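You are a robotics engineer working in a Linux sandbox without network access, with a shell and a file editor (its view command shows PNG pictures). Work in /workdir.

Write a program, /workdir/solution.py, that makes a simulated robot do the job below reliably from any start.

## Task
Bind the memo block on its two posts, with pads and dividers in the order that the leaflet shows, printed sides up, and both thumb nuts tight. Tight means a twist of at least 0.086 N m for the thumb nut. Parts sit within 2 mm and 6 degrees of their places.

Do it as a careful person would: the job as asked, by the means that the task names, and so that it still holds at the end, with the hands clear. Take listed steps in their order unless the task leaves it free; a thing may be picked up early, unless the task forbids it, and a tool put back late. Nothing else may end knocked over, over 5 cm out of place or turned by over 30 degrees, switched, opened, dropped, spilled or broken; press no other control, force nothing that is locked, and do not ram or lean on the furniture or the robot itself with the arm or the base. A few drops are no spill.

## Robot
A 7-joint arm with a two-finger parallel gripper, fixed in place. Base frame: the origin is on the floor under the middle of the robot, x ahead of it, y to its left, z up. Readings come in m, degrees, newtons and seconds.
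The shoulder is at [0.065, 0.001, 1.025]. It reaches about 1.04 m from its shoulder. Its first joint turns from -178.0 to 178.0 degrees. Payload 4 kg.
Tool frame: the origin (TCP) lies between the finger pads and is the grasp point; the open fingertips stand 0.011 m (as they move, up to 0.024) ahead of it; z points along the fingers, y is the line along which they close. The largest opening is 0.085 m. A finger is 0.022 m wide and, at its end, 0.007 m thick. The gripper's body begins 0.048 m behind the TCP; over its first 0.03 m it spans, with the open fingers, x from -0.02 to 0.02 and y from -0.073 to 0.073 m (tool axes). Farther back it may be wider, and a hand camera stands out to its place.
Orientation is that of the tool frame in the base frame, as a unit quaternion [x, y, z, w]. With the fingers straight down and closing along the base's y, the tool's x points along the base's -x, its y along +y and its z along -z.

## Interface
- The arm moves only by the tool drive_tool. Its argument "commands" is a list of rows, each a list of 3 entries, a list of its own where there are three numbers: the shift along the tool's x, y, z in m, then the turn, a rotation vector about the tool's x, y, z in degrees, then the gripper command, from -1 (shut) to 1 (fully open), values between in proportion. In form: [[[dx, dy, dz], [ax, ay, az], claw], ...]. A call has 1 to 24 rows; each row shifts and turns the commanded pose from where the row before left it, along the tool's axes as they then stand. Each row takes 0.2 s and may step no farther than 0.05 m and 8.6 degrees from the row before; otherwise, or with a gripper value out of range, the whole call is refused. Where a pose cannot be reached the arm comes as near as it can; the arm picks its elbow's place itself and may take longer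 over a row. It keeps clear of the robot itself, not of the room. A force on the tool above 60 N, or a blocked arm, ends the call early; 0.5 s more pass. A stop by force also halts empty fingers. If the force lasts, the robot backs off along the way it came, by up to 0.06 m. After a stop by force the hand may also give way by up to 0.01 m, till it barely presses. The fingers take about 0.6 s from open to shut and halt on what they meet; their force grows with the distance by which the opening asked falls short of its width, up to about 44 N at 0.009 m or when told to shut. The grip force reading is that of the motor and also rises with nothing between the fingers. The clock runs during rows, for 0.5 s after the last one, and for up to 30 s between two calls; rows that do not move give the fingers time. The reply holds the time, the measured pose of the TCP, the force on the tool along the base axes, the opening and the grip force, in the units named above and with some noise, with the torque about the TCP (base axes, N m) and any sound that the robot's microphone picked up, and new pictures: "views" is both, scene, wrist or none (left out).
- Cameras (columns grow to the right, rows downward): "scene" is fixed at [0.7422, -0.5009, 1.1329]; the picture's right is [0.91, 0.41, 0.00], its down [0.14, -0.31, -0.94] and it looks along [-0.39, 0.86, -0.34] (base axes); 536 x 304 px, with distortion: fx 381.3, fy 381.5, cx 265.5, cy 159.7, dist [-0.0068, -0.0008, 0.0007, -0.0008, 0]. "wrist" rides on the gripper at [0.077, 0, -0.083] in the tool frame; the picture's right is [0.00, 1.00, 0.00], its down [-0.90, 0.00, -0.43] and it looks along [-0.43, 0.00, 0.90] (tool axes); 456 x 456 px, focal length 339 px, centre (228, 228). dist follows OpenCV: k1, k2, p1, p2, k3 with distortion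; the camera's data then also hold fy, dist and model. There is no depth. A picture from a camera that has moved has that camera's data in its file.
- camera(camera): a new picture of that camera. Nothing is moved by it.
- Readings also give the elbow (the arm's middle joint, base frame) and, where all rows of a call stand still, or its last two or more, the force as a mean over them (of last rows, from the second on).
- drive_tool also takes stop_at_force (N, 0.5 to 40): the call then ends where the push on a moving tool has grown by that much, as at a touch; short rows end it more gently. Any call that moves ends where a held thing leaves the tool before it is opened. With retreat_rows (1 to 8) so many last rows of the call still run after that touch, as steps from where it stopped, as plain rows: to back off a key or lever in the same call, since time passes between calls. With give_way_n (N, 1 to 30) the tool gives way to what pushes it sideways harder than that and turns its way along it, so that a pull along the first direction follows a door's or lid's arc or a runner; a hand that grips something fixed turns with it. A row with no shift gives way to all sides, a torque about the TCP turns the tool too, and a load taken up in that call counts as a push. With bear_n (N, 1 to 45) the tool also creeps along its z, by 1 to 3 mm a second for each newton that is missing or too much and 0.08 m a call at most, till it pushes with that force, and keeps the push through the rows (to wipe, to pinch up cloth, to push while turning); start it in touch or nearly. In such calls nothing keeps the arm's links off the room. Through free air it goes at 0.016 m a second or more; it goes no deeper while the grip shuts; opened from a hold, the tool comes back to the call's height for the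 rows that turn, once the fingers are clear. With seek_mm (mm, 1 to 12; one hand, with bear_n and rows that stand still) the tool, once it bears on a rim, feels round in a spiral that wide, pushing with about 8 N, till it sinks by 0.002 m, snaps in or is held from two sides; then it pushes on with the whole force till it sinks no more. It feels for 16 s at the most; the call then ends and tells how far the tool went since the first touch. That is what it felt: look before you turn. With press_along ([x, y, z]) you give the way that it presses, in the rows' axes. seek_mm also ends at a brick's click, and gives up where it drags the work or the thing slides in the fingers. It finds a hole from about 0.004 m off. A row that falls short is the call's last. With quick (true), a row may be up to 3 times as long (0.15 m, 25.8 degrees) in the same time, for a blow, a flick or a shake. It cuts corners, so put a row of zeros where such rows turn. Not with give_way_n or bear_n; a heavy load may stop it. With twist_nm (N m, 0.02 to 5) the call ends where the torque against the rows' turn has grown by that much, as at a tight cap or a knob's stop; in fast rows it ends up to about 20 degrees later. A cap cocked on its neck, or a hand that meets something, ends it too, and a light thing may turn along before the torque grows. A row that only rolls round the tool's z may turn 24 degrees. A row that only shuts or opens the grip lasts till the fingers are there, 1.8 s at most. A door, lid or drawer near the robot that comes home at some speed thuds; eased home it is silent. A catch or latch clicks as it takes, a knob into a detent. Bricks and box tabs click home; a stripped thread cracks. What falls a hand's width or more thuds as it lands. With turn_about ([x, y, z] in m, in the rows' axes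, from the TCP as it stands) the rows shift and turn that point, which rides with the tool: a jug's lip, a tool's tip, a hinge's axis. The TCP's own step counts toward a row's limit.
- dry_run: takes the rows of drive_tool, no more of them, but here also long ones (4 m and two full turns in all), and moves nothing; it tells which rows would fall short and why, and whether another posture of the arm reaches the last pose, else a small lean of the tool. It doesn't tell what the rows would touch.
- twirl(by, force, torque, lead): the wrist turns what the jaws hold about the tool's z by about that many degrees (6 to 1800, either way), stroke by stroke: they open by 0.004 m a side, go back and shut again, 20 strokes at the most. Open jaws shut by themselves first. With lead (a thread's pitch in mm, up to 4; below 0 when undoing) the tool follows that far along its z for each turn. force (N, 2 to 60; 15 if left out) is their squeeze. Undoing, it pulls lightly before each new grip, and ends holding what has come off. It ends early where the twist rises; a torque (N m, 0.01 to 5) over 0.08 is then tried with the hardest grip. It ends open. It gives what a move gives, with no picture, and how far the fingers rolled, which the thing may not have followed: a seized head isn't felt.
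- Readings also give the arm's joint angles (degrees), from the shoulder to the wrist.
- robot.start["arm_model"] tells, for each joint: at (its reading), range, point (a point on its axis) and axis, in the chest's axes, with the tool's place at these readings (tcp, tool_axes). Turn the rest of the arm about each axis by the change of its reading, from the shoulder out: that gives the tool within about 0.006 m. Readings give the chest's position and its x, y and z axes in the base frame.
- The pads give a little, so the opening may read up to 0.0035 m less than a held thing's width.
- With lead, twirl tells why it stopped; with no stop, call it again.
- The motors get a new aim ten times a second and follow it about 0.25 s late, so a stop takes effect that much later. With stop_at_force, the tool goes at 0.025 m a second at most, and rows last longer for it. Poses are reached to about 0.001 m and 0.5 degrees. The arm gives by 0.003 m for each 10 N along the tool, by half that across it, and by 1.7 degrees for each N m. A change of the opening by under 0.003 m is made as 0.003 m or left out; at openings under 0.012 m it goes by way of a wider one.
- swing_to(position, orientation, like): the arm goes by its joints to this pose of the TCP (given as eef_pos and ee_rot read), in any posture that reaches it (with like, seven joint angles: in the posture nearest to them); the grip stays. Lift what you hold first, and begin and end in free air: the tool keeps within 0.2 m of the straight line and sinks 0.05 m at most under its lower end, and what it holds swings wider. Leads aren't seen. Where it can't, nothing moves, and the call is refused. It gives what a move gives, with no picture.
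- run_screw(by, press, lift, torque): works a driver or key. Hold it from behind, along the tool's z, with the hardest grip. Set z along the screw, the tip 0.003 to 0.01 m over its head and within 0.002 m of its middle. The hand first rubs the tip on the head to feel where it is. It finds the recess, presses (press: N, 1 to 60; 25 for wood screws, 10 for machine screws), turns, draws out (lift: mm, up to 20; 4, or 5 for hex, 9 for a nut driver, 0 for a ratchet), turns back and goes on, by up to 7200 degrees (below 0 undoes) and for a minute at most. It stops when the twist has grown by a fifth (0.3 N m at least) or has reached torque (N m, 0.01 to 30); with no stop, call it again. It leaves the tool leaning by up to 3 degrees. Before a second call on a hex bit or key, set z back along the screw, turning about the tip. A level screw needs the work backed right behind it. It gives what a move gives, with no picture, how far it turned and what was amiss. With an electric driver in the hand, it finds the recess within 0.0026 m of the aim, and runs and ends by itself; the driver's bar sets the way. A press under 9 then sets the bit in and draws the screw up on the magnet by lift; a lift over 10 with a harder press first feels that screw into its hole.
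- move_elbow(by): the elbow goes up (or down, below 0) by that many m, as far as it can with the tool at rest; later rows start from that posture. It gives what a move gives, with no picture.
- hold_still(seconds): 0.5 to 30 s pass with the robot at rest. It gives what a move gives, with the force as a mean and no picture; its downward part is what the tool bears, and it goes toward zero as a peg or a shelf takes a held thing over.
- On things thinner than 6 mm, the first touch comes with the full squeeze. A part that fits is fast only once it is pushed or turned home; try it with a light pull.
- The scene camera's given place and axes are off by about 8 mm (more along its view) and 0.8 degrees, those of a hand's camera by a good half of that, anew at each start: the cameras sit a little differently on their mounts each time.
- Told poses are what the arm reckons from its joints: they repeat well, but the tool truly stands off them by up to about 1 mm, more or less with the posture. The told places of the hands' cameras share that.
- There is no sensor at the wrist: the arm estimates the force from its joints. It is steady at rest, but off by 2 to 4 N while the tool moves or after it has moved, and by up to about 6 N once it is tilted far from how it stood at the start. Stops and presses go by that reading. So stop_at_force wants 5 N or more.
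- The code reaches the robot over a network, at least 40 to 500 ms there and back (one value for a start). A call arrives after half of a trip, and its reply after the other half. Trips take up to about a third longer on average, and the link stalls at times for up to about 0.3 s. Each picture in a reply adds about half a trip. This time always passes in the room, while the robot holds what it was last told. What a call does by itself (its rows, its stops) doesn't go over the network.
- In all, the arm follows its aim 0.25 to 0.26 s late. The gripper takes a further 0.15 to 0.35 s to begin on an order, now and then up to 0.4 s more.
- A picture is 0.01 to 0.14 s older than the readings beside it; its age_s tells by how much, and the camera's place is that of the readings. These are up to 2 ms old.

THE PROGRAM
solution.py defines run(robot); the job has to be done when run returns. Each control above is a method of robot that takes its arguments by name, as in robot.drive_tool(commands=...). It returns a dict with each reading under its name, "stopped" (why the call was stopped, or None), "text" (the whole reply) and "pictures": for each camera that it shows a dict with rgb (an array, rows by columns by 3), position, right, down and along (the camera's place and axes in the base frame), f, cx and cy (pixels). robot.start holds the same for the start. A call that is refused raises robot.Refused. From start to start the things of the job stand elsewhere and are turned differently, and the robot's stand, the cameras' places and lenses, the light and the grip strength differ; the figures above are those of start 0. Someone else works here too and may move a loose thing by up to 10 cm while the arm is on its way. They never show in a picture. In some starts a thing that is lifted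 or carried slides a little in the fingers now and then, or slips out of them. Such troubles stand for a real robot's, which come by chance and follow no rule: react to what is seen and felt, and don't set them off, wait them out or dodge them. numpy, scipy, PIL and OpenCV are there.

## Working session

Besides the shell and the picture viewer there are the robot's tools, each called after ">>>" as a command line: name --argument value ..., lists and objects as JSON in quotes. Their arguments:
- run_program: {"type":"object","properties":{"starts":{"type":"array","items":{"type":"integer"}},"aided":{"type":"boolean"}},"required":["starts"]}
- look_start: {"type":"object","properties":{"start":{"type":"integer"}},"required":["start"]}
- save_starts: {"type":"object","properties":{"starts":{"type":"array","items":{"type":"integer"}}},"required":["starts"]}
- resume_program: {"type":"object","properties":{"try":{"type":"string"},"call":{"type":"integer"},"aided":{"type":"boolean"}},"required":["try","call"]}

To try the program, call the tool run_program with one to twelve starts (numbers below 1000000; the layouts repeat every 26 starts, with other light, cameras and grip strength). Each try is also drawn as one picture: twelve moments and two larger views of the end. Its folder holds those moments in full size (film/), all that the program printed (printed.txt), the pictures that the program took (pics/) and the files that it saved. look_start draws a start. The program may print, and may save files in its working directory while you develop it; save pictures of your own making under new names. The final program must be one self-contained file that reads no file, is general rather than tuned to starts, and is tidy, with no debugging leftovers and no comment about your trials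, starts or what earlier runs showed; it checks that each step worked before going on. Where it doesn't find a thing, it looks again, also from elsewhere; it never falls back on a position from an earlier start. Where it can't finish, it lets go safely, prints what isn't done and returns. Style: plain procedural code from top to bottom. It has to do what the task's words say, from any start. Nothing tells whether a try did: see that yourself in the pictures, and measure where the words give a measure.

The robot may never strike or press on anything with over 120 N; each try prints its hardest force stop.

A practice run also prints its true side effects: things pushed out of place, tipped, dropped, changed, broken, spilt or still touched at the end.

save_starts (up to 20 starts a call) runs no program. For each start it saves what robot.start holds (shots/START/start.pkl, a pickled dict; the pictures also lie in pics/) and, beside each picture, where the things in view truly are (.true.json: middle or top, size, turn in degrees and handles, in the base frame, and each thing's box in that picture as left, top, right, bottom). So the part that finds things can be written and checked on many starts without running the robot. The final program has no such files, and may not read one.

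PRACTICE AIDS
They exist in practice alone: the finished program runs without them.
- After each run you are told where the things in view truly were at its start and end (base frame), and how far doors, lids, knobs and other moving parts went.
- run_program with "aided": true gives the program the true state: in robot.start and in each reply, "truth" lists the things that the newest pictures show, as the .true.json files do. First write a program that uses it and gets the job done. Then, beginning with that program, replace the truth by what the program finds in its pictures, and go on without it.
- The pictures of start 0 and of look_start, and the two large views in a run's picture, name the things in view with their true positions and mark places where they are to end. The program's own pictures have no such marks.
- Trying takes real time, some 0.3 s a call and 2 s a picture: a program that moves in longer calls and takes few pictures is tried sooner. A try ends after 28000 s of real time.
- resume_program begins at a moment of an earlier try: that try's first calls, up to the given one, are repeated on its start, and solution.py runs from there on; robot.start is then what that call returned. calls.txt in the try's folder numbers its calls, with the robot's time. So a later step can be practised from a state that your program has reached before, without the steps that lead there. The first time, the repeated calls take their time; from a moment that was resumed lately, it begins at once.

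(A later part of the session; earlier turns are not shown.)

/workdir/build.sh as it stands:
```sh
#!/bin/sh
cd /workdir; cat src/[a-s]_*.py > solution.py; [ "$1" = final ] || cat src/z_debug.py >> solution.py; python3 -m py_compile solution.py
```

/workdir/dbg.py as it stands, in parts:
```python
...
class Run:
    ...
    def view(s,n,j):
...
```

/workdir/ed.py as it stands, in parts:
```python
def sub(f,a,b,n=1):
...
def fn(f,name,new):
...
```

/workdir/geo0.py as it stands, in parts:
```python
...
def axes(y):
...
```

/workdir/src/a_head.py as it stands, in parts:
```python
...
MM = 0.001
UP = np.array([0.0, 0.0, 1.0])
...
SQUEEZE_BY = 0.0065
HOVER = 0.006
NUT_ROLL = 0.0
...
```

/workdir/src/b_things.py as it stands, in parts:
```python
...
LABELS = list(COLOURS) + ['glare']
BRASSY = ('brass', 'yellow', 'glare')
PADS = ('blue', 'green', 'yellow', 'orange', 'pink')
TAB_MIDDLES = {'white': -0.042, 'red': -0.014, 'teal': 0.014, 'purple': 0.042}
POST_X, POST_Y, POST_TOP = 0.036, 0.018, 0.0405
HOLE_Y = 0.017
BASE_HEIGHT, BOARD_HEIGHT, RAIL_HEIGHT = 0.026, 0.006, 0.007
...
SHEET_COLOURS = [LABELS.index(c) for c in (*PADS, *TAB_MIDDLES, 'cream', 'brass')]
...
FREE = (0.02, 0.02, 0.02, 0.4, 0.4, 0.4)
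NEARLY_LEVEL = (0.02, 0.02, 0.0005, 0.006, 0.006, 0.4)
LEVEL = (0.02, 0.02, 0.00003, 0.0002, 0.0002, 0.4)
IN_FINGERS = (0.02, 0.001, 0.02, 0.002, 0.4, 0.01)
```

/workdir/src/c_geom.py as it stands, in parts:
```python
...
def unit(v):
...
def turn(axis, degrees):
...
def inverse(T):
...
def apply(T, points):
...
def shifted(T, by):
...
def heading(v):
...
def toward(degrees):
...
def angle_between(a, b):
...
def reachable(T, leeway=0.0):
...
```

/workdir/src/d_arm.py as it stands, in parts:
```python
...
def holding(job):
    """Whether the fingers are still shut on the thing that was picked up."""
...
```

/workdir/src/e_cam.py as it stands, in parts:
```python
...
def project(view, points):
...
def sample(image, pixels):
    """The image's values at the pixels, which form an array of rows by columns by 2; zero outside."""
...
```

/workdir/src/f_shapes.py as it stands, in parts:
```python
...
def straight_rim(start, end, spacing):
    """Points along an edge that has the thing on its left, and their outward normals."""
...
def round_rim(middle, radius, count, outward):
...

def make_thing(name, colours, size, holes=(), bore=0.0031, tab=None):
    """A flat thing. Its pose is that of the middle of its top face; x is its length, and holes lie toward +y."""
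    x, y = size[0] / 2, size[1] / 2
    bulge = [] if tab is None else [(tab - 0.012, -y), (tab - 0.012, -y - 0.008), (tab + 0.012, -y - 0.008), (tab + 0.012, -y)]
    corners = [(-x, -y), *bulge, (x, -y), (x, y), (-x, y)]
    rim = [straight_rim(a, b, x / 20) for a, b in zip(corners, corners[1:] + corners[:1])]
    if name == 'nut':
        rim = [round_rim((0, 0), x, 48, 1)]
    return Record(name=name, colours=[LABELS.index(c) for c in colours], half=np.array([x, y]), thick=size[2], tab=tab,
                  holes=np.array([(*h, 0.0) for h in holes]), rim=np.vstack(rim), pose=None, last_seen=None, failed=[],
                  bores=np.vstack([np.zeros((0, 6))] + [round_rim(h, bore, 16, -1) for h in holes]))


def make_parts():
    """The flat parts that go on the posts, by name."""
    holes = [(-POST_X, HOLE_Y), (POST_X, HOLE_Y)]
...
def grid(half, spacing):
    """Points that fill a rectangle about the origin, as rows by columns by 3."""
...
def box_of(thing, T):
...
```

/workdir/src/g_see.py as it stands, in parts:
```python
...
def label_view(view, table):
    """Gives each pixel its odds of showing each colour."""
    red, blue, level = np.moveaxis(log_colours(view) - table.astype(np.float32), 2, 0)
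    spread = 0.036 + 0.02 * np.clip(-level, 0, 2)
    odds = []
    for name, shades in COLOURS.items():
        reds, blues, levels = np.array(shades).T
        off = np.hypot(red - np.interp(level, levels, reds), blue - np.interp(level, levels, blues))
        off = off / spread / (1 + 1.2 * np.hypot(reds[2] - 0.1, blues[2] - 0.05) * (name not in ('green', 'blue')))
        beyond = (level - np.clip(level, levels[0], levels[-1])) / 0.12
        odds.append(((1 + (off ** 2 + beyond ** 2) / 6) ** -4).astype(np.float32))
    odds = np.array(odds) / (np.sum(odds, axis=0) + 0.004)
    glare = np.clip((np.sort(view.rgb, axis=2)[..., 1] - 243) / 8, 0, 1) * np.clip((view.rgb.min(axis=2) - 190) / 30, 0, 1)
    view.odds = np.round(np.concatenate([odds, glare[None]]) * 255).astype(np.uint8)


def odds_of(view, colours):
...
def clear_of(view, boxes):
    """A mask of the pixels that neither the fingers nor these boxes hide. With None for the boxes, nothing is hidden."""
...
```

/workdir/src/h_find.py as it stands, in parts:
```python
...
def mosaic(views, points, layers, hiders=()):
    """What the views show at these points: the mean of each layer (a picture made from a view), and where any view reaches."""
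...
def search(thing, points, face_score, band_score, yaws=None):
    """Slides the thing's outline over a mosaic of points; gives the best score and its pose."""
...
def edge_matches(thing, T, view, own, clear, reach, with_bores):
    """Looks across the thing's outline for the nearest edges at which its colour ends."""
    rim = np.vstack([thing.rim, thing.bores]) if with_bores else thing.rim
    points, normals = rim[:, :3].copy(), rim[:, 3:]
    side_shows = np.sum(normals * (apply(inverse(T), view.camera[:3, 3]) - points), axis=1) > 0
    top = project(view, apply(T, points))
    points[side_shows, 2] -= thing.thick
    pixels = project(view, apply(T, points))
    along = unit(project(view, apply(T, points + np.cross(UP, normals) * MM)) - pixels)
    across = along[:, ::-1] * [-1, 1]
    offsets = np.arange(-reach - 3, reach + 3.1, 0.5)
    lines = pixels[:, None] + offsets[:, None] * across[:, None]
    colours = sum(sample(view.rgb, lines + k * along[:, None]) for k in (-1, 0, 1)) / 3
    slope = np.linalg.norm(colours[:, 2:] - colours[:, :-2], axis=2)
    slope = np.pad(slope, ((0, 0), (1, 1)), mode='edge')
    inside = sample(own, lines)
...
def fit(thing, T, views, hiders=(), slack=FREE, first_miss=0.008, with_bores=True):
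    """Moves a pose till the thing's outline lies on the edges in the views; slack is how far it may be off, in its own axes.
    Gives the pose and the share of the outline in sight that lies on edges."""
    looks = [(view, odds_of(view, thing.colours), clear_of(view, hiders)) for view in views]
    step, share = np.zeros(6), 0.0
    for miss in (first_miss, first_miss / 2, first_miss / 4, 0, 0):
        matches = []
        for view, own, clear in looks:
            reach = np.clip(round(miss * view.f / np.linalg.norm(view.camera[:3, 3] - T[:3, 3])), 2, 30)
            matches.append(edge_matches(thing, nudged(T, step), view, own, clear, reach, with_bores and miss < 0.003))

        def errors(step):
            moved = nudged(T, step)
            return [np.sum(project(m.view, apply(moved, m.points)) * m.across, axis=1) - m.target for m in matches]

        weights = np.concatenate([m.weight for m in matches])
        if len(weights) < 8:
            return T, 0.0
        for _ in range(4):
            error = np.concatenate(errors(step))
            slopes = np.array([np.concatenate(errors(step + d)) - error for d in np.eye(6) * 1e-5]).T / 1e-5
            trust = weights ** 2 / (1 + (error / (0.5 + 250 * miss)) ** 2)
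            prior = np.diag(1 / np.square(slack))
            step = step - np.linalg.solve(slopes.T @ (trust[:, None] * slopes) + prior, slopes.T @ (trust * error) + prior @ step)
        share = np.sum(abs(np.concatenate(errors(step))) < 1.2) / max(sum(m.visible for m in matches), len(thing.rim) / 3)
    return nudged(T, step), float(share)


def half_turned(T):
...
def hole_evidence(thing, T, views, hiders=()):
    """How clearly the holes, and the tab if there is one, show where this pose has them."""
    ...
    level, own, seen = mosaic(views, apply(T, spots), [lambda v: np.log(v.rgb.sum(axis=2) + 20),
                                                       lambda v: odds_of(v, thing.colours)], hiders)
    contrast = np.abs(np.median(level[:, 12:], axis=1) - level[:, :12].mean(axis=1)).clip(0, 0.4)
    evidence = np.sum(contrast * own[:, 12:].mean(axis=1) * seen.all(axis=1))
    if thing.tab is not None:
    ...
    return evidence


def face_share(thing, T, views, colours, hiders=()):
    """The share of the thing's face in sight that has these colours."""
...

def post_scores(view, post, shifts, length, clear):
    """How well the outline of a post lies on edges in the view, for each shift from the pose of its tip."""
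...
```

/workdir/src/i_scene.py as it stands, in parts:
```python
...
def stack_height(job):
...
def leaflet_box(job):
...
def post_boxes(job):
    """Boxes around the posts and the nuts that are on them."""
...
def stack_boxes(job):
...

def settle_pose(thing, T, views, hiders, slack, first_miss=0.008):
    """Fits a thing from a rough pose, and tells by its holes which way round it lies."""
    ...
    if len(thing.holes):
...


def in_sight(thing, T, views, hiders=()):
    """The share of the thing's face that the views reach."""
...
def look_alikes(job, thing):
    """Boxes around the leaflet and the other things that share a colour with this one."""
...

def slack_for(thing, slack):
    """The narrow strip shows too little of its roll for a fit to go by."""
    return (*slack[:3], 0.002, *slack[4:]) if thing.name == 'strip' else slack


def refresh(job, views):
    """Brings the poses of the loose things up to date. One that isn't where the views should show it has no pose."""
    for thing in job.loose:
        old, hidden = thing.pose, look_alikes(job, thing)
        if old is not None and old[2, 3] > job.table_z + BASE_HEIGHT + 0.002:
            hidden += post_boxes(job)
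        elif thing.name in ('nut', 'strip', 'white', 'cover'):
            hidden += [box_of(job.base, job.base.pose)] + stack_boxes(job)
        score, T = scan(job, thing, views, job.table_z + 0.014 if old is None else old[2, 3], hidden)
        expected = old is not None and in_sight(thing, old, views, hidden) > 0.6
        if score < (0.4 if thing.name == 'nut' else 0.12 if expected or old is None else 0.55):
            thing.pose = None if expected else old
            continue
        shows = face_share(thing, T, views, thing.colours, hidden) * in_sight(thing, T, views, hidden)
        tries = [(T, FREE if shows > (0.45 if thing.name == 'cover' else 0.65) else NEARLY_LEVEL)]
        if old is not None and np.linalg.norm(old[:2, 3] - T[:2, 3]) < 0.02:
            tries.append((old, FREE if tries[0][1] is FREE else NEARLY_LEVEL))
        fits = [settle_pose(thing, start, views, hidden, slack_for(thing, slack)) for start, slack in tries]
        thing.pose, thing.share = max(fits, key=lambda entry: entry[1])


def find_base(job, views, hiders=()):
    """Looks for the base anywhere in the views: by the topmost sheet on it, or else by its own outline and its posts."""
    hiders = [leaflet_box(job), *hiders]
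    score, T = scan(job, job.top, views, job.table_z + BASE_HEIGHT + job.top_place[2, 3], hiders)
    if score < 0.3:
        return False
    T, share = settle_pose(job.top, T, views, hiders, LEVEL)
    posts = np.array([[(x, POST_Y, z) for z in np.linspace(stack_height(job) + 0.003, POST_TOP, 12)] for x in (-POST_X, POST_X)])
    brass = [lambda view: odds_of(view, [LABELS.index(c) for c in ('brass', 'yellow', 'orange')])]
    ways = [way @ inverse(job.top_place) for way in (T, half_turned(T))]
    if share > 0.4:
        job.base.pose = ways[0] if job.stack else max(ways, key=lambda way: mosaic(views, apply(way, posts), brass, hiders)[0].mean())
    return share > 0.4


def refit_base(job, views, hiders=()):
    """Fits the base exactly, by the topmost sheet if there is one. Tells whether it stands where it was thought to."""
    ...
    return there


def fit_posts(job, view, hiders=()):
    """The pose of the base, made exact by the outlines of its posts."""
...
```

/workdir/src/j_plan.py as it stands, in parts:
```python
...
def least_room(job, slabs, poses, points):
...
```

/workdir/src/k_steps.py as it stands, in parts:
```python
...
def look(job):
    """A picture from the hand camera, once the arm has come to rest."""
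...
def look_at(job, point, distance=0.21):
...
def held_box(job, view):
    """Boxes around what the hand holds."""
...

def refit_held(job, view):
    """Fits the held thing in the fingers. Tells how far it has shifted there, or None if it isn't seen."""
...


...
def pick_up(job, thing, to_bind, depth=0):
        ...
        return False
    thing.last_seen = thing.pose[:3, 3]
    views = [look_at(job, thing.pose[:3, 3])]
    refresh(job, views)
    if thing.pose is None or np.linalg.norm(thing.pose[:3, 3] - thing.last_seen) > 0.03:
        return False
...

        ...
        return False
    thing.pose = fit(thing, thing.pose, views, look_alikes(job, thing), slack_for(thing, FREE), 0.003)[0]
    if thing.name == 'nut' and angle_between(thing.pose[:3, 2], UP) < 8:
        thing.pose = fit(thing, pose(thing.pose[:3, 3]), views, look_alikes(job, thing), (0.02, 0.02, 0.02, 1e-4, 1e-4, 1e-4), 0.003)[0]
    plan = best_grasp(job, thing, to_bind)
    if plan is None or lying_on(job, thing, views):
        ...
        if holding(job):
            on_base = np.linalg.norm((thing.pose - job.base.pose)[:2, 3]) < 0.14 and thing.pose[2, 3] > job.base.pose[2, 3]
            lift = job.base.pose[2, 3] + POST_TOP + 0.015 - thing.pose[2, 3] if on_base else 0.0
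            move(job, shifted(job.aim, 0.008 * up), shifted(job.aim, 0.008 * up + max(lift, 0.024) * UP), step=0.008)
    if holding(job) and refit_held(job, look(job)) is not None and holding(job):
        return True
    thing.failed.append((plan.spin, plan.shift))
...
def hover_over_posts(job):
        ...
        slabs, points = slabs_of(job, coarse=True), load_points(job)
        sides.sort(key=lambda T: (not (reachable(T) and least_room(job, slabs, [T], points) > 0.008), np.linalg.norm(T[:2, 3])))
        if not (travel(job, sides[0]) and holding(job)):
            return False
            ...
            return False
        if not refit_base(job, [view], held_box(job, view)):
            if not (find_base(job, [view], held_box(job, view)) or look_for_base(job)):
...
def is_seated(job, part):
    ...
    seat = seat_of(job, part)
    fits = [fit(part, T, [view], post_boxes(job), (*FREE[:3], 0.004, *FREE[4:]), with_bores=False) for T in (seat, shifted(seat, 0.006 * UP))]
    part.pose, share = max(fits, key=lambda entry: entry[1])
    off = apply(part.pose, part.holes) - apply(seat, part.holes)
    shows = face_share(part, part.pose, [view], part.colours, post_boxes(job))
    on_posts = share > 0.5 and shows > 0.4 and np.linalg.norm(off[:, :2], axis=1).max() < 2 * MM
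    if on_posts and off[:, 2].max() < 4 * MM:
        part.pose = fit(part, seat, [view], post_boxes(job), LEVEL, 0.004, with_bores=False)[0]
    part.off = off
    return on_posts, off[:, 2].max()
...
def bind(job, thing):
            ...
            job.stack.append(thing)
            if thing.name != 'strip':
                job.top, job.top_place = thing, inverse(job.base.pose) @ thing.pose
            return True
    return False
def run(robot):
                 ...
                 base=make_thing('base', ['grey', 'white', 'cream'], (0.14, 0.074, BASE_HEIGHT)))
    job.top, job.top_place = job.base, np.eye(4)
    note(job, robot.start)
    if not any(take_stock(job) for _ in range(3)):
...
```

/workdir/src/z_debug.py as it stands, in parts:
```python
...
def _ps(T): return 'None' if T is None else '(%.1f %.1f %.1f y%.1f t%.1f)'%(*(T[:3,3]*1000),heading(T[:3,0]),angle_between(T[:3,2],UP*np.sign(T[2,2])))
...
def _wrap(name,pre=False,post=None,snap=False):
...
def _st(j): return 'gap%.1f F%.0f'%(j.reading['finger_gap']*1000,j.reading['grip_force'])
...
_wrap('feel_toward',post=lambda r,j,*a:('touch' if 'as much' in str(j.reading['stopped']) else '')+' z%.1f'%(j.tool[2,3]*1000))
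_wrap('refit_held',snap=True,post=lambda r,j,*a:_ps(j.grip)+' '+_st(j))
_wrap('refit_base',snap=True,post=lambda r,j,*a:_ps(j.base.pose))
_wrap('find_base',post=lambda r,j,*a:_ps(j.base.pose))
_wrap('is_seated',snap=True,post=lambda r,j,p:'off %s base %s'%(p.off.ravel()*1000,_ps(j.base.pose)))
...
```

View /workdir/tmp/m.png

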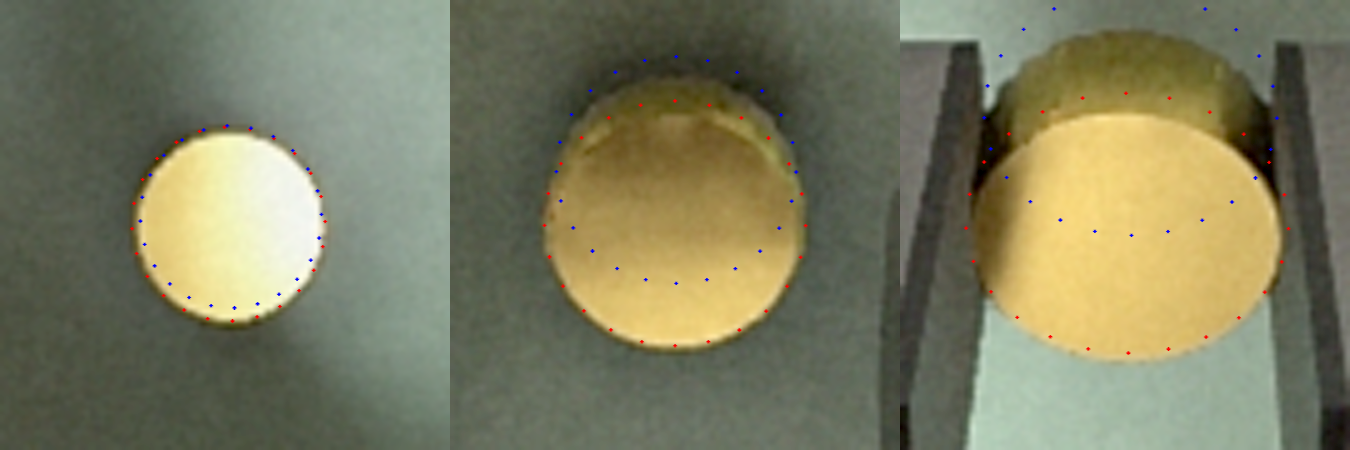

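```bash
cd /workdir; python3 - <<'E'
from ed import *
sub('b_things.py',"PADS = (","PALE = ('white', 'cream', 'wood', 'grey', 'glare')\nPADS = (")
sub('b_things.py',"IN_FINGERS = (0.02, 0.001, 0.02, 0.002, 0.4, 0.01)","UPRIGHT = (0.02, 0.02, 0.02, 0.0002, 0.0002, 0.0002)\nIN_FINGERS = (0.02, 0.001, 0.02, 0.002, 0.4, 0.01)\nFIXED = (1e-7,) * 6")
fn('f_shapes.py','make_thing','''
def make_thing(name, colours, size, holes=(), bore=0.0031, tab=None):
    """A flat thing. Its pose is that of the middle of its top face; x is its length, and holes lie toward +y."""
    x, y = size[0] / 2, size[1] / 2
    bulge = [] if tab is None else [(tab - 0.012, -y), (tab - 0.012, -y - 0.008), (tab + 0.012, -y - 0.008), (tab + 0.012, -y)]
    corners = [(-x, -y), *bulge, (x, -y), (x, y), (-x, y)]
    rim = [straight_rim(a, b, x / 20) for a, b in zip(corners, corners[1:] + corners[:1])]
    if name == 'nut':
        rim = [round_rim((0, 0), x - 0.5 * MM, 48, 1)]
    shades = PALE if name in ('white', 'cover', 'strip', 'nut') else ()
    return Record(name=name, colours=[LABELS.index(c) for c in colours], shades=[LABELS.index(c) for c in shades],
                  half=np.array([x, y]), thick=size[2], tab=tab, holes=np.array([(*h, 0.0) for h in holes]), rim=np.vstack(rim),
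                  bores=np.vstack([np.zeros((0, 6))] + [round_rim(h, bore, 16, -1) for h in holes]),
                  pose=None, last_seen=None, failed=[])
''')
sub('g_see.py',"""    glare = np.clip((np.sort(view.rgb, axis=2)[..., 1] - 243) / 8, 0, 1) * np.clip((view.rgb.min(axis=2) - 190) / 30, 0, 1)
""","""    brightest = np.maximum(cv2.blur(view.rgb, (5, 5)).max(axis=(0, 1)), 225)
    glare = np.clip((np.sort(view.rgb - brightest, axis=2)[..., 1] + 12) / 8, 0, 1) * np.clip((view.rgb.min(axis=2) - 180) / 30, 0, 1)
""")
sub('h_find.py',"    points[side_shows, 2] -= thing.thick\n","    points[side_shows, 2] -= thing.thick * (thing.name != 'nut')\n")
sub('h_find.py',"""    looks = [(view, odds_of(view, thing.colours), clear_of(view, hiders)) for view in views]
""","""    looks = [(view, np.maximum(odds_of(view, thing.colours), 0.4 * odds_of(view, thing.shades)), clear_of(view, hiders)) for view in views]
""")
sub('h_find.py',"""                                                       lambda v: odds_of(v, thing.colours)], hiders)
    contrast""","""                                                       lambda v: odds_of(v, thing.colours + thing.shades)], hiders)
    contrast""")
fn('h_find.py','post_scores','''
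def post_scores(view, tip, shifts, length, clear):
    """How well the outline of a post lies on edges in the view, for each shift from the pose of its tip."""
    away = heading(apply(inverse(tip), view.camera[:3, 3])) + 180
    spots = [(0.0017, 0, angle) for angle in range(0, 360, 45)] + [(0.0025, 0.001, away + angle) for angle in range(-80, 81, 10)]
    spots += [(0.0025, down, away + angle) for angle in (-90, 90) for down in np.linspace(0.001, length - 0.001, 10)]
    normals = np.array([toward(angle) for _, _, angle in spots])
    points = np.array([radius * toward(angle) - down * UP for radius, down, angle in spots])
    along = unit(project(view, apply(tip, points + np.cross(UP, normals) * MM)) - project(view, apply(tip, points)))
    pixels, across = project(view, apply(tip, points + shifts.reshape(-1, 1, 3))), 0.7 * along[:, ::-1] * [-1, 1]
    slope = np.linalg.norm(sample(view.rgb, pixels + across) - sample(view.rgb, pixels - across), axis=2)
    return np.mean(np.sqrt(slope) * sample(clear, pixels), axis=1).reshape(shifts.shape[:2])
''')
fn('i_scene.py','fit_posts','')
fn('i_scene.py','scan','''
def scan(job, thing, views, height, hiders, near=None):
    """Where on the table the views show the thing best, as a score and a level pose. Other parts may cover some of it."""
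    points, allowed = job.points + height * UP, job.near_table
    if near is not None:
        allowed = allowed * (np.linalg.norm((points - near)[..., :2], axis=2) < 0.13 + thing.half[0])
    others = [c for c in SHEET_COLOURS if c not in thing.colours]
    own, other, seen = mosaic(views, points, [lambda v: odds_of(v, thing.colours), lambda v: odds_of(v, others)], hiders)
    spots = cv2.erode(((own > 0.5) & (allowed > 0)).astype(np.uint8), np.ones((2, 2)))
    if spots.sum() < 20:
        return 0.0, None
    left, top, width, length = cv2.boundingRect(spots)
    area = np.s_[max(top - 40, 0):top + length + 40, max(left - 40, 0):left + width + 40]
    face = (1.5 * own + 0.65 * other - 0.5) * seen * allowed
    return search(thing, points[area], face[area], -2 * (own * job.near_table)[area])
''')
fn('i_scene.py','settle_pose','''
def right_way_round(thing, T, views, hiders):
    """The pose or its half turn, whichever has the holes where they show."""
    if not len(thing.holes):
        return T
    return max((T, half_turned(T)), key=lambda way: hole_evidence(thing, way, views, hiders))


def settle_pose(thing, T, views, hiders, slack):
    """Fits a thing from a rough pose."""
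    T = fit(thing, T, views, hiders, slack, 0.004 if thing.name == 'nut' else 0.008, with_bores=False)[0]
    return fit(thing, right_way_round(thing, T, views, hiders), views, hiders, slack, 0.004)


def laid_flat(job, thing, T, views, hiders):
    """A thing that seems to lie about flat on the table, a board or its rails lies exactly so."""
    levels = job.table_z + np.array([0, BOARD_HEIGHT, BOARD_HEIGHT + RAIL_HEIGHT]) + thing.thick
    level = levels[np.argmin(abs(levels - T[2, 3]))]
    if angle_between(T[:3, 2], UP) > 3 or abs(max(T[2, 3], levels[0]) - level) > 1.5 * MM:
        return T
    sight = T[:3, 3] - views[-1].camera[:3, 3]
    flat = pose(T[:3, 3] + sight * (level - T[2, 3]) / sight[2], turn('z', heading(T[:3, 0])))
    flat, share = fit(thing, flat, views, hiders, LEVEL, 0.003)
    return flat if T[2, 3] < levels[0] or share > fit(thing, T, views, hiders, FIXED, 0)[1] - 0.05 else T
''')
fn('i_scene.py','slack_for','''
def slack_for(thing, slack):
    """The narrow strip shows too little of its roll for a fit to go by, and a nut too little of its tilt."""
    return {'strip': (*slack[:3], 0.002, *slack[4:]), 'nut': UPRIGHT}.get(thing.name, slack)
''')
fn('i_scene.py','refresh','''
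def refresh(job, views):
    """Brings the poses of the loose things up to date. One that isn't where the views should show it has no pose."""
    for thing in job.loose:
        old, hidden, is_nut = thing.pose, look_alikes(job, thing), thing.name == 'nut'
        if old is not None and old[2, 3] > job.table_z + BASE_HEIGHT + 0.002 and over_base(job, old):
            hidden += post_boxes(job)
        elif thing.shades:
            hidden += [box_of(job.base, job.base.pose)] + stack_boxes(job)
        score, T = scan(job, thing, views, job.table_z + 0.014 if old is None else old[2, 3], hidden, None if old is None else old[:3, 3])
        expected = old is not None and in_sight(thing, old, views, hidden) > (0.98 if is_nut else 0.6)
        if score < (0.4 if is_nut else 0.12 if expected or old is None else 0.55):
            thing.pose = None if expected else old
            continue
        seen = in_sight(thing, T, views, hidden)
        plain = face_share(thing, T, views, thing.colours, hidden) * seen > (0.45 if thing.name == 'cover' else 0.65)
        starts = [T] + [old] * bool(old is not None and np.linalg.norm(old[:2, 3] - T[:2, 3]) < 0.02)
        if seen < (0.98 if is_nut else 0.75) and (is_nut or len(starts) > 1):
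            continue
        fits = [settle_pose(thing, start, views, hidden, slack_for(thing, FREE if plain else NEARLY_LEVEL)) for start in starts]
        T, thing.share = max(fits, key=lambda entry: entry[1])
        if not is_nut or thing.share > 0.5 and T[2, 3] > job.table_z + 0.004:
            thing.pose, thing.last_seen = laid_flat(job, thing, T, views, hidden), T[:3, 3]


def over_base(job, T):
    return np.linalg.norm((T - job.base.pose)[:2, 3]) < 0.12


def top_of_block(job):
    """The topmost sheet of the stack, or else the base, and its place in the base's axes."""
    sheets = [part for part in job.stack if part.name != 'strip']
    return (sheets[-1], pose((0, POST_Y - HOLE_Y, sum(part.thick for part in sheets)))) if sheets else (job.base, np.eye(4))
''')
fn('i_scene.py','find_base','''
def find_base(job, views, hiders=()):
    """Looks for the base anywhere in the views: by the topmost sheet on it, or else by its own outline and its posts."""
    hiders, (top, place) = [leaflet_box(job), *hiders], top_of_block(job)
    score, T = scan(job, top, views, job.table_z + BASE_HEIGHT + place[2, 3], hiders)
    if score < 0.3:
        return False
    T, share = settle_pose(top, T, views, hiders, LEVEL)
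    posts = np.array([[(x, POST_Y, z) for z in np.linspace(0.015, POST_TOP, 12)] for x in (-POST_X, POST_X)])
    brass = [lambda view: odds_of(view, [LABELS.index(c) for c in ('brass', 'yellow', 'orange')])]
    if not job.stack:
        T = max((T, half_turned(T)), key=lambda way: mosaic(views, apply(way, posts), brass, hiders)[0].mean())
    job.base.pose = T @ inverse(place) if share > 0.4 else job.base.pose
    return share > 0.4
''')
fn('i_scene.py','refit_base','''
def refit_base(job, view, hiders):
    """Tells whether the block stands about where it was thought to, and if so makes its pose exact by the free posts."""
    top, place = top_of_block(job)
    T, share = fit(top, job.base.pose @ place, [view], [*hiders, *post_boxes(job)], LEVEL, 0.004, with_bores=False)
    if share < 0.5 or np.linalg.norm(box_of(top, T) - box_of(top, job.base.pose @ place), axis=1).max() > 0.006:
        return False
    rough, shifts, clear = T @ inverse(place), grid((0.002, 0.002), 0.0001), clear_of(view, hiders)
    tips = [rough @ pose((x, POST_Y, POST_TOP)) for x in (-POST_X, POST_X) if x not in job.nuts_on]
    scores = [post_scores(view, tip, shifts, min(POST_TOP - stack_height(job), 0.02), clear) - np.sum((shifts / 0.003) ** 2, axis=2) for tip in tips]
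    column = np.argmax(sum(score.max(axis=0) for score in scores))
    found = [shifts[np.argmax(score[:, column]), column] for score in scores]
    twist = (found[-1][1] - found[0][1]) / (2 * POST_X)
    job.base.pose = rough @ pose(np.mean(found, axis=0) + (POST_Y * twist, 0, 0), turn('z', np.degrees(twist)))
    return True
''')
fn('k_steps.py','refit_held','''
def refit_held(job, view, fresh=False):
    """Fits the held thing in the fingers. Tells how far it has shifted there, or None if it isn't seen."""
    thing, expected = job.held, view.tool @ job.grip
    slack = (0.02, 0.02, 0.002, 0.002, 0.002, 0.001) if thing.name == 'nut' else IN_FINGERS
    ends = [(-POST_X, 0, 0), (POST_X, 0, 0)] if len(thing.holes) else [(0, 0, 0)]
    start = right_way_round(thing, expected, [view], None) if fresh and thing.name != 'strip' else expected
    before = fit(thing, start, [view], None, FIXED, 0)[1]
    T, share = max((fit(thing, start, [view], None, slack, miss) for miss in (0.002, 0.005, 0.012)), key=lambda entry: entry[1])
    if max(share, before) < 0.5:
        return None
    if fresh or share > before + 0.04:
        job.grip = inverse(view.tool) @ T
    job.dbg = before, share
    return np.linalg.norm(apply(view.tool @ job.grip, ends) - apply(start, ends), axis=1).max()
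''')
sub('k_steps.py',"refit_held(job, look(job)) is not None and holding(job):\n        return True","refit_held(job, look(job), fresh=True) is not None and holding(job):\n        return True")
sub('k_steps.py',"""    thing.pose = fit(thing, thing.pose, views, look_alikes(job, thing), slack_for(thing, FREE), 0.003)[0]
    if thing.name == 'nut' and angle_between(thing.pose[:3, 2], UP) < 8:
        thing.pose = fit(thing, pose(thing.pose[:3, 3]), views, look_alikes(job, thing), (0.02, 0.02, 0.02, 1e-4, 1e-4, 1e-4), 0.003)[0]
""","""    hidden = look_alikes(job, thing)
    T = fit(thing, thing.pose, views, hidden, FREE if thing.name == 'nut' else slack_for(thing, FREE), 0.003)[0]
    if thing.name == 'nut' and angle_between(T[:3, 2], UP) < 7:
        T = fit(thing, pose(T[:3, 3]), views, hidden, UPRIGHT, 0.003)[0]
    thing.pose = laid_flat(job, thing, T, views, hidden)
""")
sub('k_steps.py',"""    thing.last_seen = thing.pose[:3, 3]
    views = [look_at(job, thing.pose[:3, 3])]
    refresh(job, views)
    if thing.pose is None or np.linalg.norm(thing.pose[:3, 3] - thing.last_seen) > 0.03:""","""    before = thing.pose
    views = [look_at(job, before[:3, 3])]
    refresh(job, views)
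    if thing.pose is None or np.linalg.norm(thing.pose[:3, 3] - before[:3, 3]) > 0.03:""")
sub('k_steps.py',"""            on_base = np.linalg.norm((thing.pose - job.base.pose)[:2, 3]) < 0.14 and thing.pose[2, 3] > job.base.pose[2, 3]
""","""            on_base = over_base(job, thing.pose) and thing.pose[2, 3] > job.base.pose[2, 3]
""")
sub('k_steps.py',"""        sides.sort(key=lambda T: (not (reachable(T) and least_room(job, slabs, [T], points) > 0.008), np.linalg.norm(T[:2, 3])))
""","""        sides.sort(key=lambda T: (not (reachable(T) and least_room(job, slabs, [T], points) > 0.008), -T[:3, 3] @ job.base.pose[:3, 1]))
""")
sub('k_steps.py',"refit_base(job, [view], held_box(job, view))","refit_base(job, view, held_box(job, view))")
sub('k_steps.py',"""            if thing.name != 'strip':
                job.top, job.top_place = thing, inverse(job.base.pose) @ thing.pose
""","")
sub('k_steps.py',"    job.top, job.top_place = job.base, np.eye(4)\n","")
sub('k_steps.py',"""    fits = [fit(part, T, [view], post_boxes(job), (*FREE[:3], 0.004, *FREE[4:]), with_bores=False) for T in (seat, shifted(seat, 0.006 * UP))]
    part.pose, share = max(fits, key=lambda entry: entry[1])
""","""    starts = [seat, shifted(seat, 0.006 * UP), seat @ pose((0, 0.001, 0.006), turn('x', 12))]
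    fits = [fit(part, T, [view], post_boxes(job), slack_for(part, FREE), with_bores=False) for T in starts]
    part.pose, share = max(fits, key=lambda entry: entry[1])
""")
sub('k_steps.py',"""    on_posts = share > 0.5 and shows > 0.4 and np.linalg.norm(off[:, :2], axis=1).max() < 2 * MM
    if on_posts and off[:, 2].max() < 4 * MM:
        part.pose = fit(part, seat, [view], post_boxes(job), LEVEL, 0.004, with_bores=False)[0]
""","""    on_posts = share > 0.5 and shows > 0.4 and np.linalg.norm(off[:, :2], axis=1).max() < 2.5 * MM
""")
sub('k_steps.py',"face_share(part, part.pose, [view], part.colours, post_boxes(job))","face_share(part, part.pose, [view], part.colours + part.shades, post_boxes(job))")
sub('a_head.py','HOVER = 0.006','HOVER = 0.004')
sub('z_debug.py',"_ps(j.grip)+' '+_st(j))","_ps(j.grip)+' '+_st(j)+' sh%.2f %.2f'%getattr(j,'dbg',(0,0)))")
sub('z_debug.py',"_wrap('refit_base',snap=True,post=lambda r,j,*a:_ps(j.base.pose))","_wrap('refit_base',snap=True,post=lambda r,j,*a:_ps(j.base.pose))\n_wrap('screw_on',post=lambda r,j,*a:'')")
E
cat > show.sh <<'E'
#!/bin/sh
# brief log: only anomalies
for s in "$@"; do f=$(ls -d runs/*start$s | tail -1); echo "== $f"; python3 - $f/log.txt <<'P'
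import sys,re
L=open(sys.argv[1]).read().split('\n'); out=[]
for l in L:
    t=l[11:].strip()
    bad=False
    if re.match(r'(SHORT|ODD|NO ROUTE|route|Traceback|File|look_for|press_down|drag_|parking|lying_on|read_order|twirl)',t) or 'Error' in l: bad='->' in t or not re.match(r'look_for|press_down|drag_',t)
    if t.startswith('ODD') and int(l[:5])<30: bad=False
    if re.match(r'(thread_on|hover_over_posts|screw_on|take_stock|refit_base|find_base|calibrate_at_base).*-> False',t): bad=True
    if t.startswith('refit_held') and ('None' in t or float(re.search(r'-> ([\d.]+)',t)[1])>2): bad=True
    if t.startswith('is_seated') and ('False' in t or float(re.search(r'(-?[\d.]+)m\]',t)[1])>2): bad=True
    if t.startswith('feel_toward') and int(l[:5])>60 and float(re.search(r'-> (-?[\d.]+)',t)[1])>1.2: bad=True
    if t.startswith('best_grasp') and ('None' in t or float(re.search(r'cost([\d.]+)',t)[1])>3.5): bad=True
    if t.startswith('pick_up -> False') : bad=True
    if bad: out.append((l[:11]+t)[:170])
print('\n'.join(out[:int(__import__('os').environ.get('N',30))]), '\n..%d'%len(out))
P
done
E
chmod +x show.sh; ./build.sh; echo ok
```

```text
ok
```

>>> run_program --starts '[104,107]'

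```text
start 104: the program ran to its end; ended at 1013 s after 798 calls; force stops 0; side effects: none; picture: runs/019_start104/film.png
truly, at the start (base frame, m): memo block base middle [0.394, 0.421, 0.773], turned 118.0 degrees; blue paper pad middle [0.115, 0.451, 0.757], turned 115.0 degrees; purple tab divider middle [0.563, 0.231, 0.754], turned -45.0 degrees; green paper pad middle [0.01, 0.553, 0.755], turned -48.0 degrees; teal tab divider middle [0.244, 0.561, 0.754], turned -48.0 degrees; yellow paper pad middle [0.479, 0.006, 0.752], turned -155.0 degrees; red tab divider middle [0.107, 0.438, 0.754], turned -48.0 degrees; orange paper pad middle [0.144, 0.734, 0.753], turned 26.0 degrees; white tab divider middle [0.668, 0.125, 0.754], turned -45.0 degrees; pink paper pad middle [0.191, 0.595, 0.757], turned 62.0 degrees; floral memo cover middle [0.674, 0.266, 0.744], turned 15.0 degrees; brass binding strip middle [0.541, -0.002, 0.754], turned -46.0 degrees; thumb nut middle [0.359, 0.232, 0.746], turned -73.0 degrees; thumb nut middle [0.235, 0.365, 0.746], turned 90.0 degrees; pad board middle [0.128, 0.558, 0.746], turned -48.0 degrees
truly, at the end (base frame, m): memo block base middle [0.394, 0.421, 0.773], turned 118.0 degrees; blue paper pad middle [0.393, 0.42, 0.768], turned 118.0 degrees; purple tab divider middle [0.395, 0.421, 0.771], turned 118.0 degrees; green paper pad middle [0.392, 0.42, 0.774], turned 118.0 degrees; teal tab divider middle [0.396, 0.422, 0.777], turned 118.0 degrees; yellow paper pad middle [0.392, 0.42, 0.78], turned 118.0 degrees; red tab divider middle [0.396, 0.422, 0.783], turned 118.0 degrees; orange paper pad middle [0.392, 0.42, 0.786], turned 119.0 degrees; white tab divider middle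 [0.395, 0.422, 0.789], turned 118.0 degrees; pink paper pad middle [0.392, 0.42, 0.792], turned 118.0 degrees; floral memo cover middle [0.392, 0.42, 0.795], turned 118.0 degrees; brass binding strip middle [0.377, 0.413, 0.797], turned 118.0 degrees; thumb nut middle [0.359, 0.232, 0.746], turned -73.0 degrees; thumb nut middle [0.235, 0.365, 0.746], turned 90.0 degrees; memo block leaflet middle [0.532, 0.532, 0.873], turned -45.0 degrees
no grasp strip
no grasp strip
no grasp strip
no grasp strip
no grasp strip
no grasp strip
no grasp strip
no grasp strip
Not done: strip, nut, nut
stack 10 nuts 0 views 147 cpu 62

start 107: the program ran to its end; ended at 1310 s after 707 calls; force stops 0; side effects: none; picture: runs/019_start107/film.png
truly, at the start (base frame, m): memo block base middle [0.359, 0.461, 0.773], turned -15.0 degrees; blue paper pad middle [0.051, 0.624, 0.753], turned 57.0 degrees; purple tab divider middle [0.564, 0.312, 0.754], turned -41.0 degrees; green paper pad middle [-0.011, 0.737, 0.746], turned 55.0 degrees; teal tab divider middle [0.253, 0.653, 0.754], turned -46.0 degrees; yellow paper pad middle [0.72, 0.248, 0.753], turned 17.0 degrees; red tab divider middle [0.122, 0.524, 0.754], turned -46.0 degrees; orange paper pad middle [0.184, 0.792, 0.75], turned -87.0 degrees; white tab divider middle [0.677, 0.214, 0.754], turned -41.0 degrees; pink paper pad middle [0.105, 0.457, 0.746], turned 132.0 degrees; floral memo cover middle [0.546, 0.093, 0.756], turned 72.0 degrees; thumb nut middle [0.419, 0.317, 0.746], turned -107.0 degrees; thumb nut middle [0.253, 0.392, 0.746], turned 178.0 degrees
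truly, at the end (base frame, m): memo block base middle [0.358, 0.464, 0.773], turned -15.0 degrees; blue paper pad middle [0.358, 0.466, 0.768], turned -14.0 degrees; purple tab divider middle [0.358, 0.462, 0.771], turned -15.0 degrees; green paper pad middle [0.358, 0.467, 0.774], turned -15.0 degrees; teal tab divider middle [0.357, 0.462, 0.777], turned -15.0 degrees; yellow paper pad middle [0.358, 0.466, 0.78], turned -15.0 degrees; red tab divider middle [0.358, 0.462, 0.783], turned -14.0 degrees; orange paper pad middle [0.359, 0.466, 0.786], turned -15.0 degrees; white tab divider middle [0.357, 0.462, 0.789], turned -15.0 degrees; pink paper pad middle [0.359, 0.466, 0.792], turned -15.0 degrees; floral memo cover middle [0.359, 0.466, 0.796], turned -15.0 degrees; brass binding strip middle [0.363, 0.483, 0.798], turned -14.0 degrees; thumb nut middle [0.398, 0.473, 0.806], turned -116.0 degrees; thumb nut middle [0.328, 0.491, 0.806], turned 155.0 degrees
stack 11 nuts 2 views 129 cpu 50
```

```bash
cd /workdir; N=22 ./show.sh 104; N=40 ./show.sh 107; tail -32 runs/019_start107/log.txt | cut -c1-420 | grep -v "hover_over\|screw_on$"
```

```text
== runs/019_start104
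  124 v18  feel_toward (565.6 233.4 771.4 y-45.4 t14.0) -> 1.45m  z772.8
  203 v31  lying_on teal -> [pink]
  226 v34  parking_pose pink -> (282.7 398.0 762.7 y119.8 t14.0)
  235 v35  pick_up -> False gap62.0 F0
  310 v44  feel_toward (473.7 4.0 767.9 y-154.1 t4.3) -> 2.23m  z770.2
  456 v65  feel_toward (669.8 125.8 769.1 y-45.4 t14.0) -> 3.70m  z772.7
  479 v68  feel_toward (390.6 420.4 821.3 y117.6 t14.7) -> 1.28m  z822.6
  576 v82  feel_toward (704.2 273.8 760.2 y15.1 t11.4) -> 1.83m  z762.0
  610 v87  is_seated cover -> [False 6.78m] off [-1.73  2.63  6.78 -0.89  1.9  -5.34] base (392.7 420.2 766.2 y116.9 t0.0)
  610 v87  thread_on -> False
  636 v90  refit_held  -> 16.99m (-5.3 0.0 21.7 y0.6 t34.1) gap51.9 F20 sh0.12 0.94
  666 v94  is_seated cover -> [False 9.77m] off [-1.79  4.07  9.77 -1.09  2.6  -5.46] base (392.4 420.2 766.2 y117.1 t0.0)
  666 v94  thread_on -> False
  688 v96  feel_toward (390.3 419.5 815.5 y118.3 t13.8) -> 1.39m  z816.8
  692 v96  pick_up -> False gap62.0 F0
  700 v98  look_for -> True
  744 v103 feel_toward (389.7 418.3 822.4 y-61.8 t13.5) -> 1.66m  z824.1
  766 v106 feel_toward (389.9 417.5 822.8 y-62.0 t13.7) -> 1.37m  z824.2
  800 v111 is_seated cover -> [False 3.99m] off [-2.05  1.85  3.99 -1.89  1.67 -1.76] base (393.5 420.5 766.2 y117.7 t0.0)
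  800 v111 thread_on -> False
  827 v114 refit_held  -> 5.36m (-5.2 -0.1 19.6 y179.7 t18.4) gap51.9 F20 sh0.47 0.91
  863 v118 SHORT clock: 863.2|eef_pos: [0.4937, -0.0002, 0.8679]|ee_rot: [0.991, 0.0, 0.131, 0.004]|contact_force: [-0.9, -1.4, 0.9]|mean force: [-0.85, -1.32, 0.84]|f wa 
..60
== runs/019_start107
   95 v14  feel_toward (360.5 463.5 823.1 y-14.1 t13.9) -> 3.79m touch z826.9
  257 v38  refit_held  -> 4.00m (-13.3 -0.3 18.0 y-180.0 t12.1) gap52.2 F42 sh0.40 0.80
  270 v40  SHORT stopped in row 5: the held thing left the tool; the commanded pose is now the measured one want (349.3 467.1 800.1 y165.4 t12.1) at (349.4 465.5 801.9 y1
  408 v60  feel_toward (373.0 459.5 823.6 y166.1 t21.7) -> 4.12m touch z827.7
  423 v63  feel_toward (373.4 459.7 823.3 y166.4 t22.1) -> 3.72m touch z827.0
  442 v67  SHORT clock: 442.2|eef_pos: [0.373, 0.4589, 0.8167]|ee_rot: [0.117, 0.975, 0.027, -0.188]|contact_force: [-2.6, -2.0, 11.0]|mean force: [-2.57, -2.01, 10.97 wa
  447 v67  SHORT clock: 446.6|eef_pos: [0.3735, 0.4592, 0.8438]|ee_rot: [0.118, 0.975, 0.022, -0.19]|contact_force: [-1.4, 0.8, -2.5]|mean force: [-1.39, 0.8, -2.42]|f wa
  477 v70  feel_toward (679.7 215.6 769.8 y-40.9 t14.0) -> 2.82m  z772.6
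  511 v76  lying_on pink -> [nut]
  514 v77  pick_up -> False gap61.6 F0
  514 v77  pick_up -> False gap61.6 F0
  592 v86  feel_toward (553.1 121.0 769.5 y72.1 t14.0) -> 3.04m  z772.7
  599 v87  refit_held  -> 2.18m (-32.4 -0.1 8.3 y-0.3 t15.0) gap52.2 F43 sh0.60 0.96
  604 v88  refit_held  -> 2.67m (-32.8 -0.1 9.6 y-0.2 t12.9) gap52.2 F43 sh0.74 0.84
  621 v89  feel_toward (386.2 454.9 819.3 y-13.3 t12.7) -> 1.90m  z821.2
  642 v92  feel_toward (386.1 454.1 819.0 y-13.7 t12.8) -> 1.72m  z820.7
  666 v95  feel_toward (386.8 454.0 818.8 y-13.3 t12.4) -> 1.81m  z820.6
  670 v96  parking_pose cover -> (365.1 336.2 759.3 y-15.1 t12.9)
  678 v97  feel_toward (365.1 336.2 764.3 y-15.1 t12.9) -> 1.73m  z766.0
  683 v97  thread_on -> False
  705 v99  feel_toward (337.3 344.0 760.1 y-15.0 t14.0) -> 2.00m  z762.0
  734 v102 feel_toward (357.0 461.0 823.2 y-13.3 t14.3) -> 1.88m  z825.1
  796 v109 feel_toward (556.7 77.3 770.9 y-40.9 t13.6) -> 3.34m  z774.2
  826 v112 feel_toward (359.8 477.7 823.0 y-13.2 t14.3) -> 1.45m  z824.5
  889 v120 refit_held  -> 2.53m (-1.7 -0.2 16.1 y75.2 t0.1) gap22.0 F42 sh0.60 0.92
  910 v122 feel_toward (326.7 487.4 829.7 y60.9 t0.5) -> 1.37m  z831.1
  910 v122 twirl {'by': 1800, 'force': 15, 'torque': 0.125, 'lead': 0.8} None z829.2 clock: 971.5 | eef_pos: [0.3274, 0.4893, 0.8292] | ee_rot: [-0.427, 0.904, -0.001, 0.
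  972 v122 twirl {'by': 1800, 'force': 15, 'torque': 0.125, 'lead': 0.8} None z828.2 clock: 1042.4 | eef_pos: [0.3278, 0.4909, 0.8282] | ee_rot: [-0.423, 0.906, -0.006, 0
 1042 v122 twirl {'by': 1800, 'force': 15, 'torque': 0.125, 'lead': 0.8} the twist at the wrist rose to the torque asked for z827.8 clock: 1081.5 | eef_pos: [0.3272, 0.49
 1108 v126 refit_held  -> 2.15m (-2.0 -0.3 16.2 y44.9 t0.1) gap21.7 F43 sh0.75 1.00
 1122 v128 twirl {'by': 1800, 'force': 15, 'torque': 0.125, 'lead': 0.8} None z829.7 clock: 1183.6 | eef_pos: [0.3963, 0.4733, 0.8297] | ee_rot: [-0.373, 0.928, -0.002, 0
 1184 v128 twirl {'by': 1800, 'force': 15, 'torque': 0.125, 'lead': 0.8} None z826.9 clock: 1254.5 | eef_pos: [0.397, 0.4732, 0.8269] | ee_rot: [-0.374, 0.927, -0.006, 0.
 1254 v128 twirl {'by': 1800, 'force': 15, 'torque': 0.125, 'lead': 0.8} the twist at the wrist rose to the torque asked for z825.5 clock: 1302.0 | eef_pos: [0.3974, 0.47 
..33
  889 v120  refit_held  -> 2.53m (-1.7 -0.2 16.1 y75.2 t0.1) gap22.0 F42 sh0.60 0.92
  889 v120 pick_up -> True gap22.0 F42
  892 v121   refit_held  -> 0.00m (-1.7 -0.2 16.1 y75.2 t0.1) gap22.0 F43 sh1.00 1.00
  892 v121   refit_base  -> True (358.4 460.7 766.1 y-13.6 t0.0)
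  907 v122   refit_held  -> 0.00m (-1.7 -0.2 16.1 y75.2 t0.1) gap22.0 F42 sh0.94 0.96
  910 v122  feel_toward (326.7 487.4 829.7 y60.9 t0.5) -> 1.37m  z831.1
  910 v122  twirl {'by': 1800, 'force': 15, 'torque': 0.125, 'lead': 0.8} None z829.2 clock: 971.5 | eef_pos: [0.3274, 0.4893, 0.8292] | ee_rot: [-0.427, 0.904, -0.001, 0.004] | contact_force: [0.6, 1.2, -0.6] | mean force: [0.55, 1.19, -0.57] | ft_torque: [-0.16, 0.02, 0.09] | finger_gap: 0.0329 | grip_force: 0.0 | joint angles: [79.9, 48.5, 34.2, 80.9, -28.9, 59.0, -169.4] | elbow: [0.1219, 0.3109, 1.3009] | chest 
  972 v122  twirl {'by': 1800, 'force': 15, 'torque': 0.125, 'lead': 0.8} None z828.2 clock: 1042.4 | eef_pos: [0.3278, 0.4909, 0.8282] | ee_rot: [-0.423, 0.906, -0.006, 0.005] | contact_force: [-1.5, 2.4, -0.7] | mean force: [-1.43, 2.46, -0.8] | ft_torque: [-0.42, -0.17, 0.02] | finger_gap: 0.0329 | grip_force: 0.1 | joint angles: [80.8, 49.3, 35.6, 80.2, -29.6, 59.9, -169.8] | elbow: [0.1178, 0.316, 1.2962] | ches
 1042 v122  twirl {'by': 1800, 'force': 15, 'torque': 0.125, 'lead': 0.8} the twist at the wrist rose to the torque asked for z827.8 clock: 1081.5 | eef_pos: [0.3272, 0.4908, 0.8278] | ee_rot: [0.821, -0.571, 0.008, 0.002] | contact_force: [-0.8, 3.0, -2.1] | mean force: [-0.71, 2.96, -2.11] | ft_torque: [-0.49, -0.04, -0.04] | finger_gap: 0.0329 | grip_force: 0.0 | joint angles: [73.2, 46.9, 20.8, 79.5, -16.8, 56.9,
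 1088 v123 screw_on -> True 
 1088 v123 screw_on -> True 
 1088 v123 pick_up nut True
 1091 v124  best_grasp nut -> plan(spin45 lean0 shift0 depth9.5 cost0.0 roll3 direct) (418.9 317.6 755.9 y-0.0 t0.0) sh1.00
 1094 v125  best_grasp nut -> plan(spin45 lean0 shift0 depth9.5 cost0.0 roll-2 direct) (419.4 317.8 753.2 y-5.9 t0.0) sh1.00
 1103 v125  feel_toward (420.3 318.3 767.8 y39.1 t0.0) -> -0.08m  z767.7
 1108 v126  refit_held  -> 2.15m (-2.0 -0.3 16.2 y44.9 t0.1) gap21.7 F43 sh0.75 1.00
 1108 v126 pick_up -> True gap21.7 F43
 1112 v127   refit_held  -> 0.00m (-2.0 -0.3 16.2 y44.9 t0.1) gap21.7 F42 sh0.98 0.98
 1112 v127   refit_base  -> True (357.5 463.6 766.1 y-15.3 t0.0)
 1121 v128   refit_held  -> 0.00m (-2.0 -0.3 16.2 y44.9 t0.1) gap21.7 F42 sh1.00 1.00
 1122 v128  feel_toward (398.5 472.4 831.3 y54.3 t0.2) -> 0.24m  z831.5
 1122 v128  twirl {'by': 1800, 'force': 15, 'torque': 0.125, 'lead': 0.8} None z829.7 clock: 1183.6 | eef_pos: [0.3963, 0.4733, 0.8297] | ee_rot: [-0.373, 0.928, -0.002, 0.007] | contact_force: [0.8, 2.5, -1.4] | mean force: [0.89, 2.35, -1.48] | ft_torque: [-0.29, 0.22, 0.03] | finger_gap: 0.0329 | grip_force: 0.0 | joint angles: [72.7, 51.1, 35.2, 75.5, -29.9, 61.9, -170.1] | elbow: [0.1639, 0.3129, 1.2858] | chest
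 1184 v128  twirl {'by': 1800, 'force': 15, 'torque': 0.125, 'lead': 0.8} None z826.9 clock: 1254.5 | eef_pos: [0.397, 0.4732, 0.8269] | ee_rot: [-0.374, 0.927, -0.006, 0.006] | contact_force: [-1.1, 1.8, -2.3] | mean force: [-1.09, 1.87, -2.22] | ft_torque: [-0.28, -0.21, 0.09] | finger_gap: 0.0329 | grip_force: 0.1 | joint angles: [73.1, 51.8, 35.9, 75.0, -30.2, 62.4, -170.1] | elbow: [0.163, 0.317, 1.2819] | chest
 1254 v128  twirl {'by': 1800, 'force': 15, 'torque': 0.125, 'lead': 0.8} the twist at the wrist rose to the torque asked for z825.5 clock: 1302.0 | eef_pos: [0.3974, 0.4728, 0.8255] | ee_rot: [0.961, 0.277, 0.012, 0.002] | contact_force: [0.0, 2.2, -1.9] | mean force: [-0.02, 2.2, -1.91] | ft_torque: [-0.43, 0.04, 0.08] | finger_gap: 0.0329 | grip_force: 0.0 | joint angles: [51.9, 48.2, -5.8, 75.1, 6.4, 56.1, -27.1]
 1306 v129 screw_on -> True 
 1306 v129 screw_on -> True 
```

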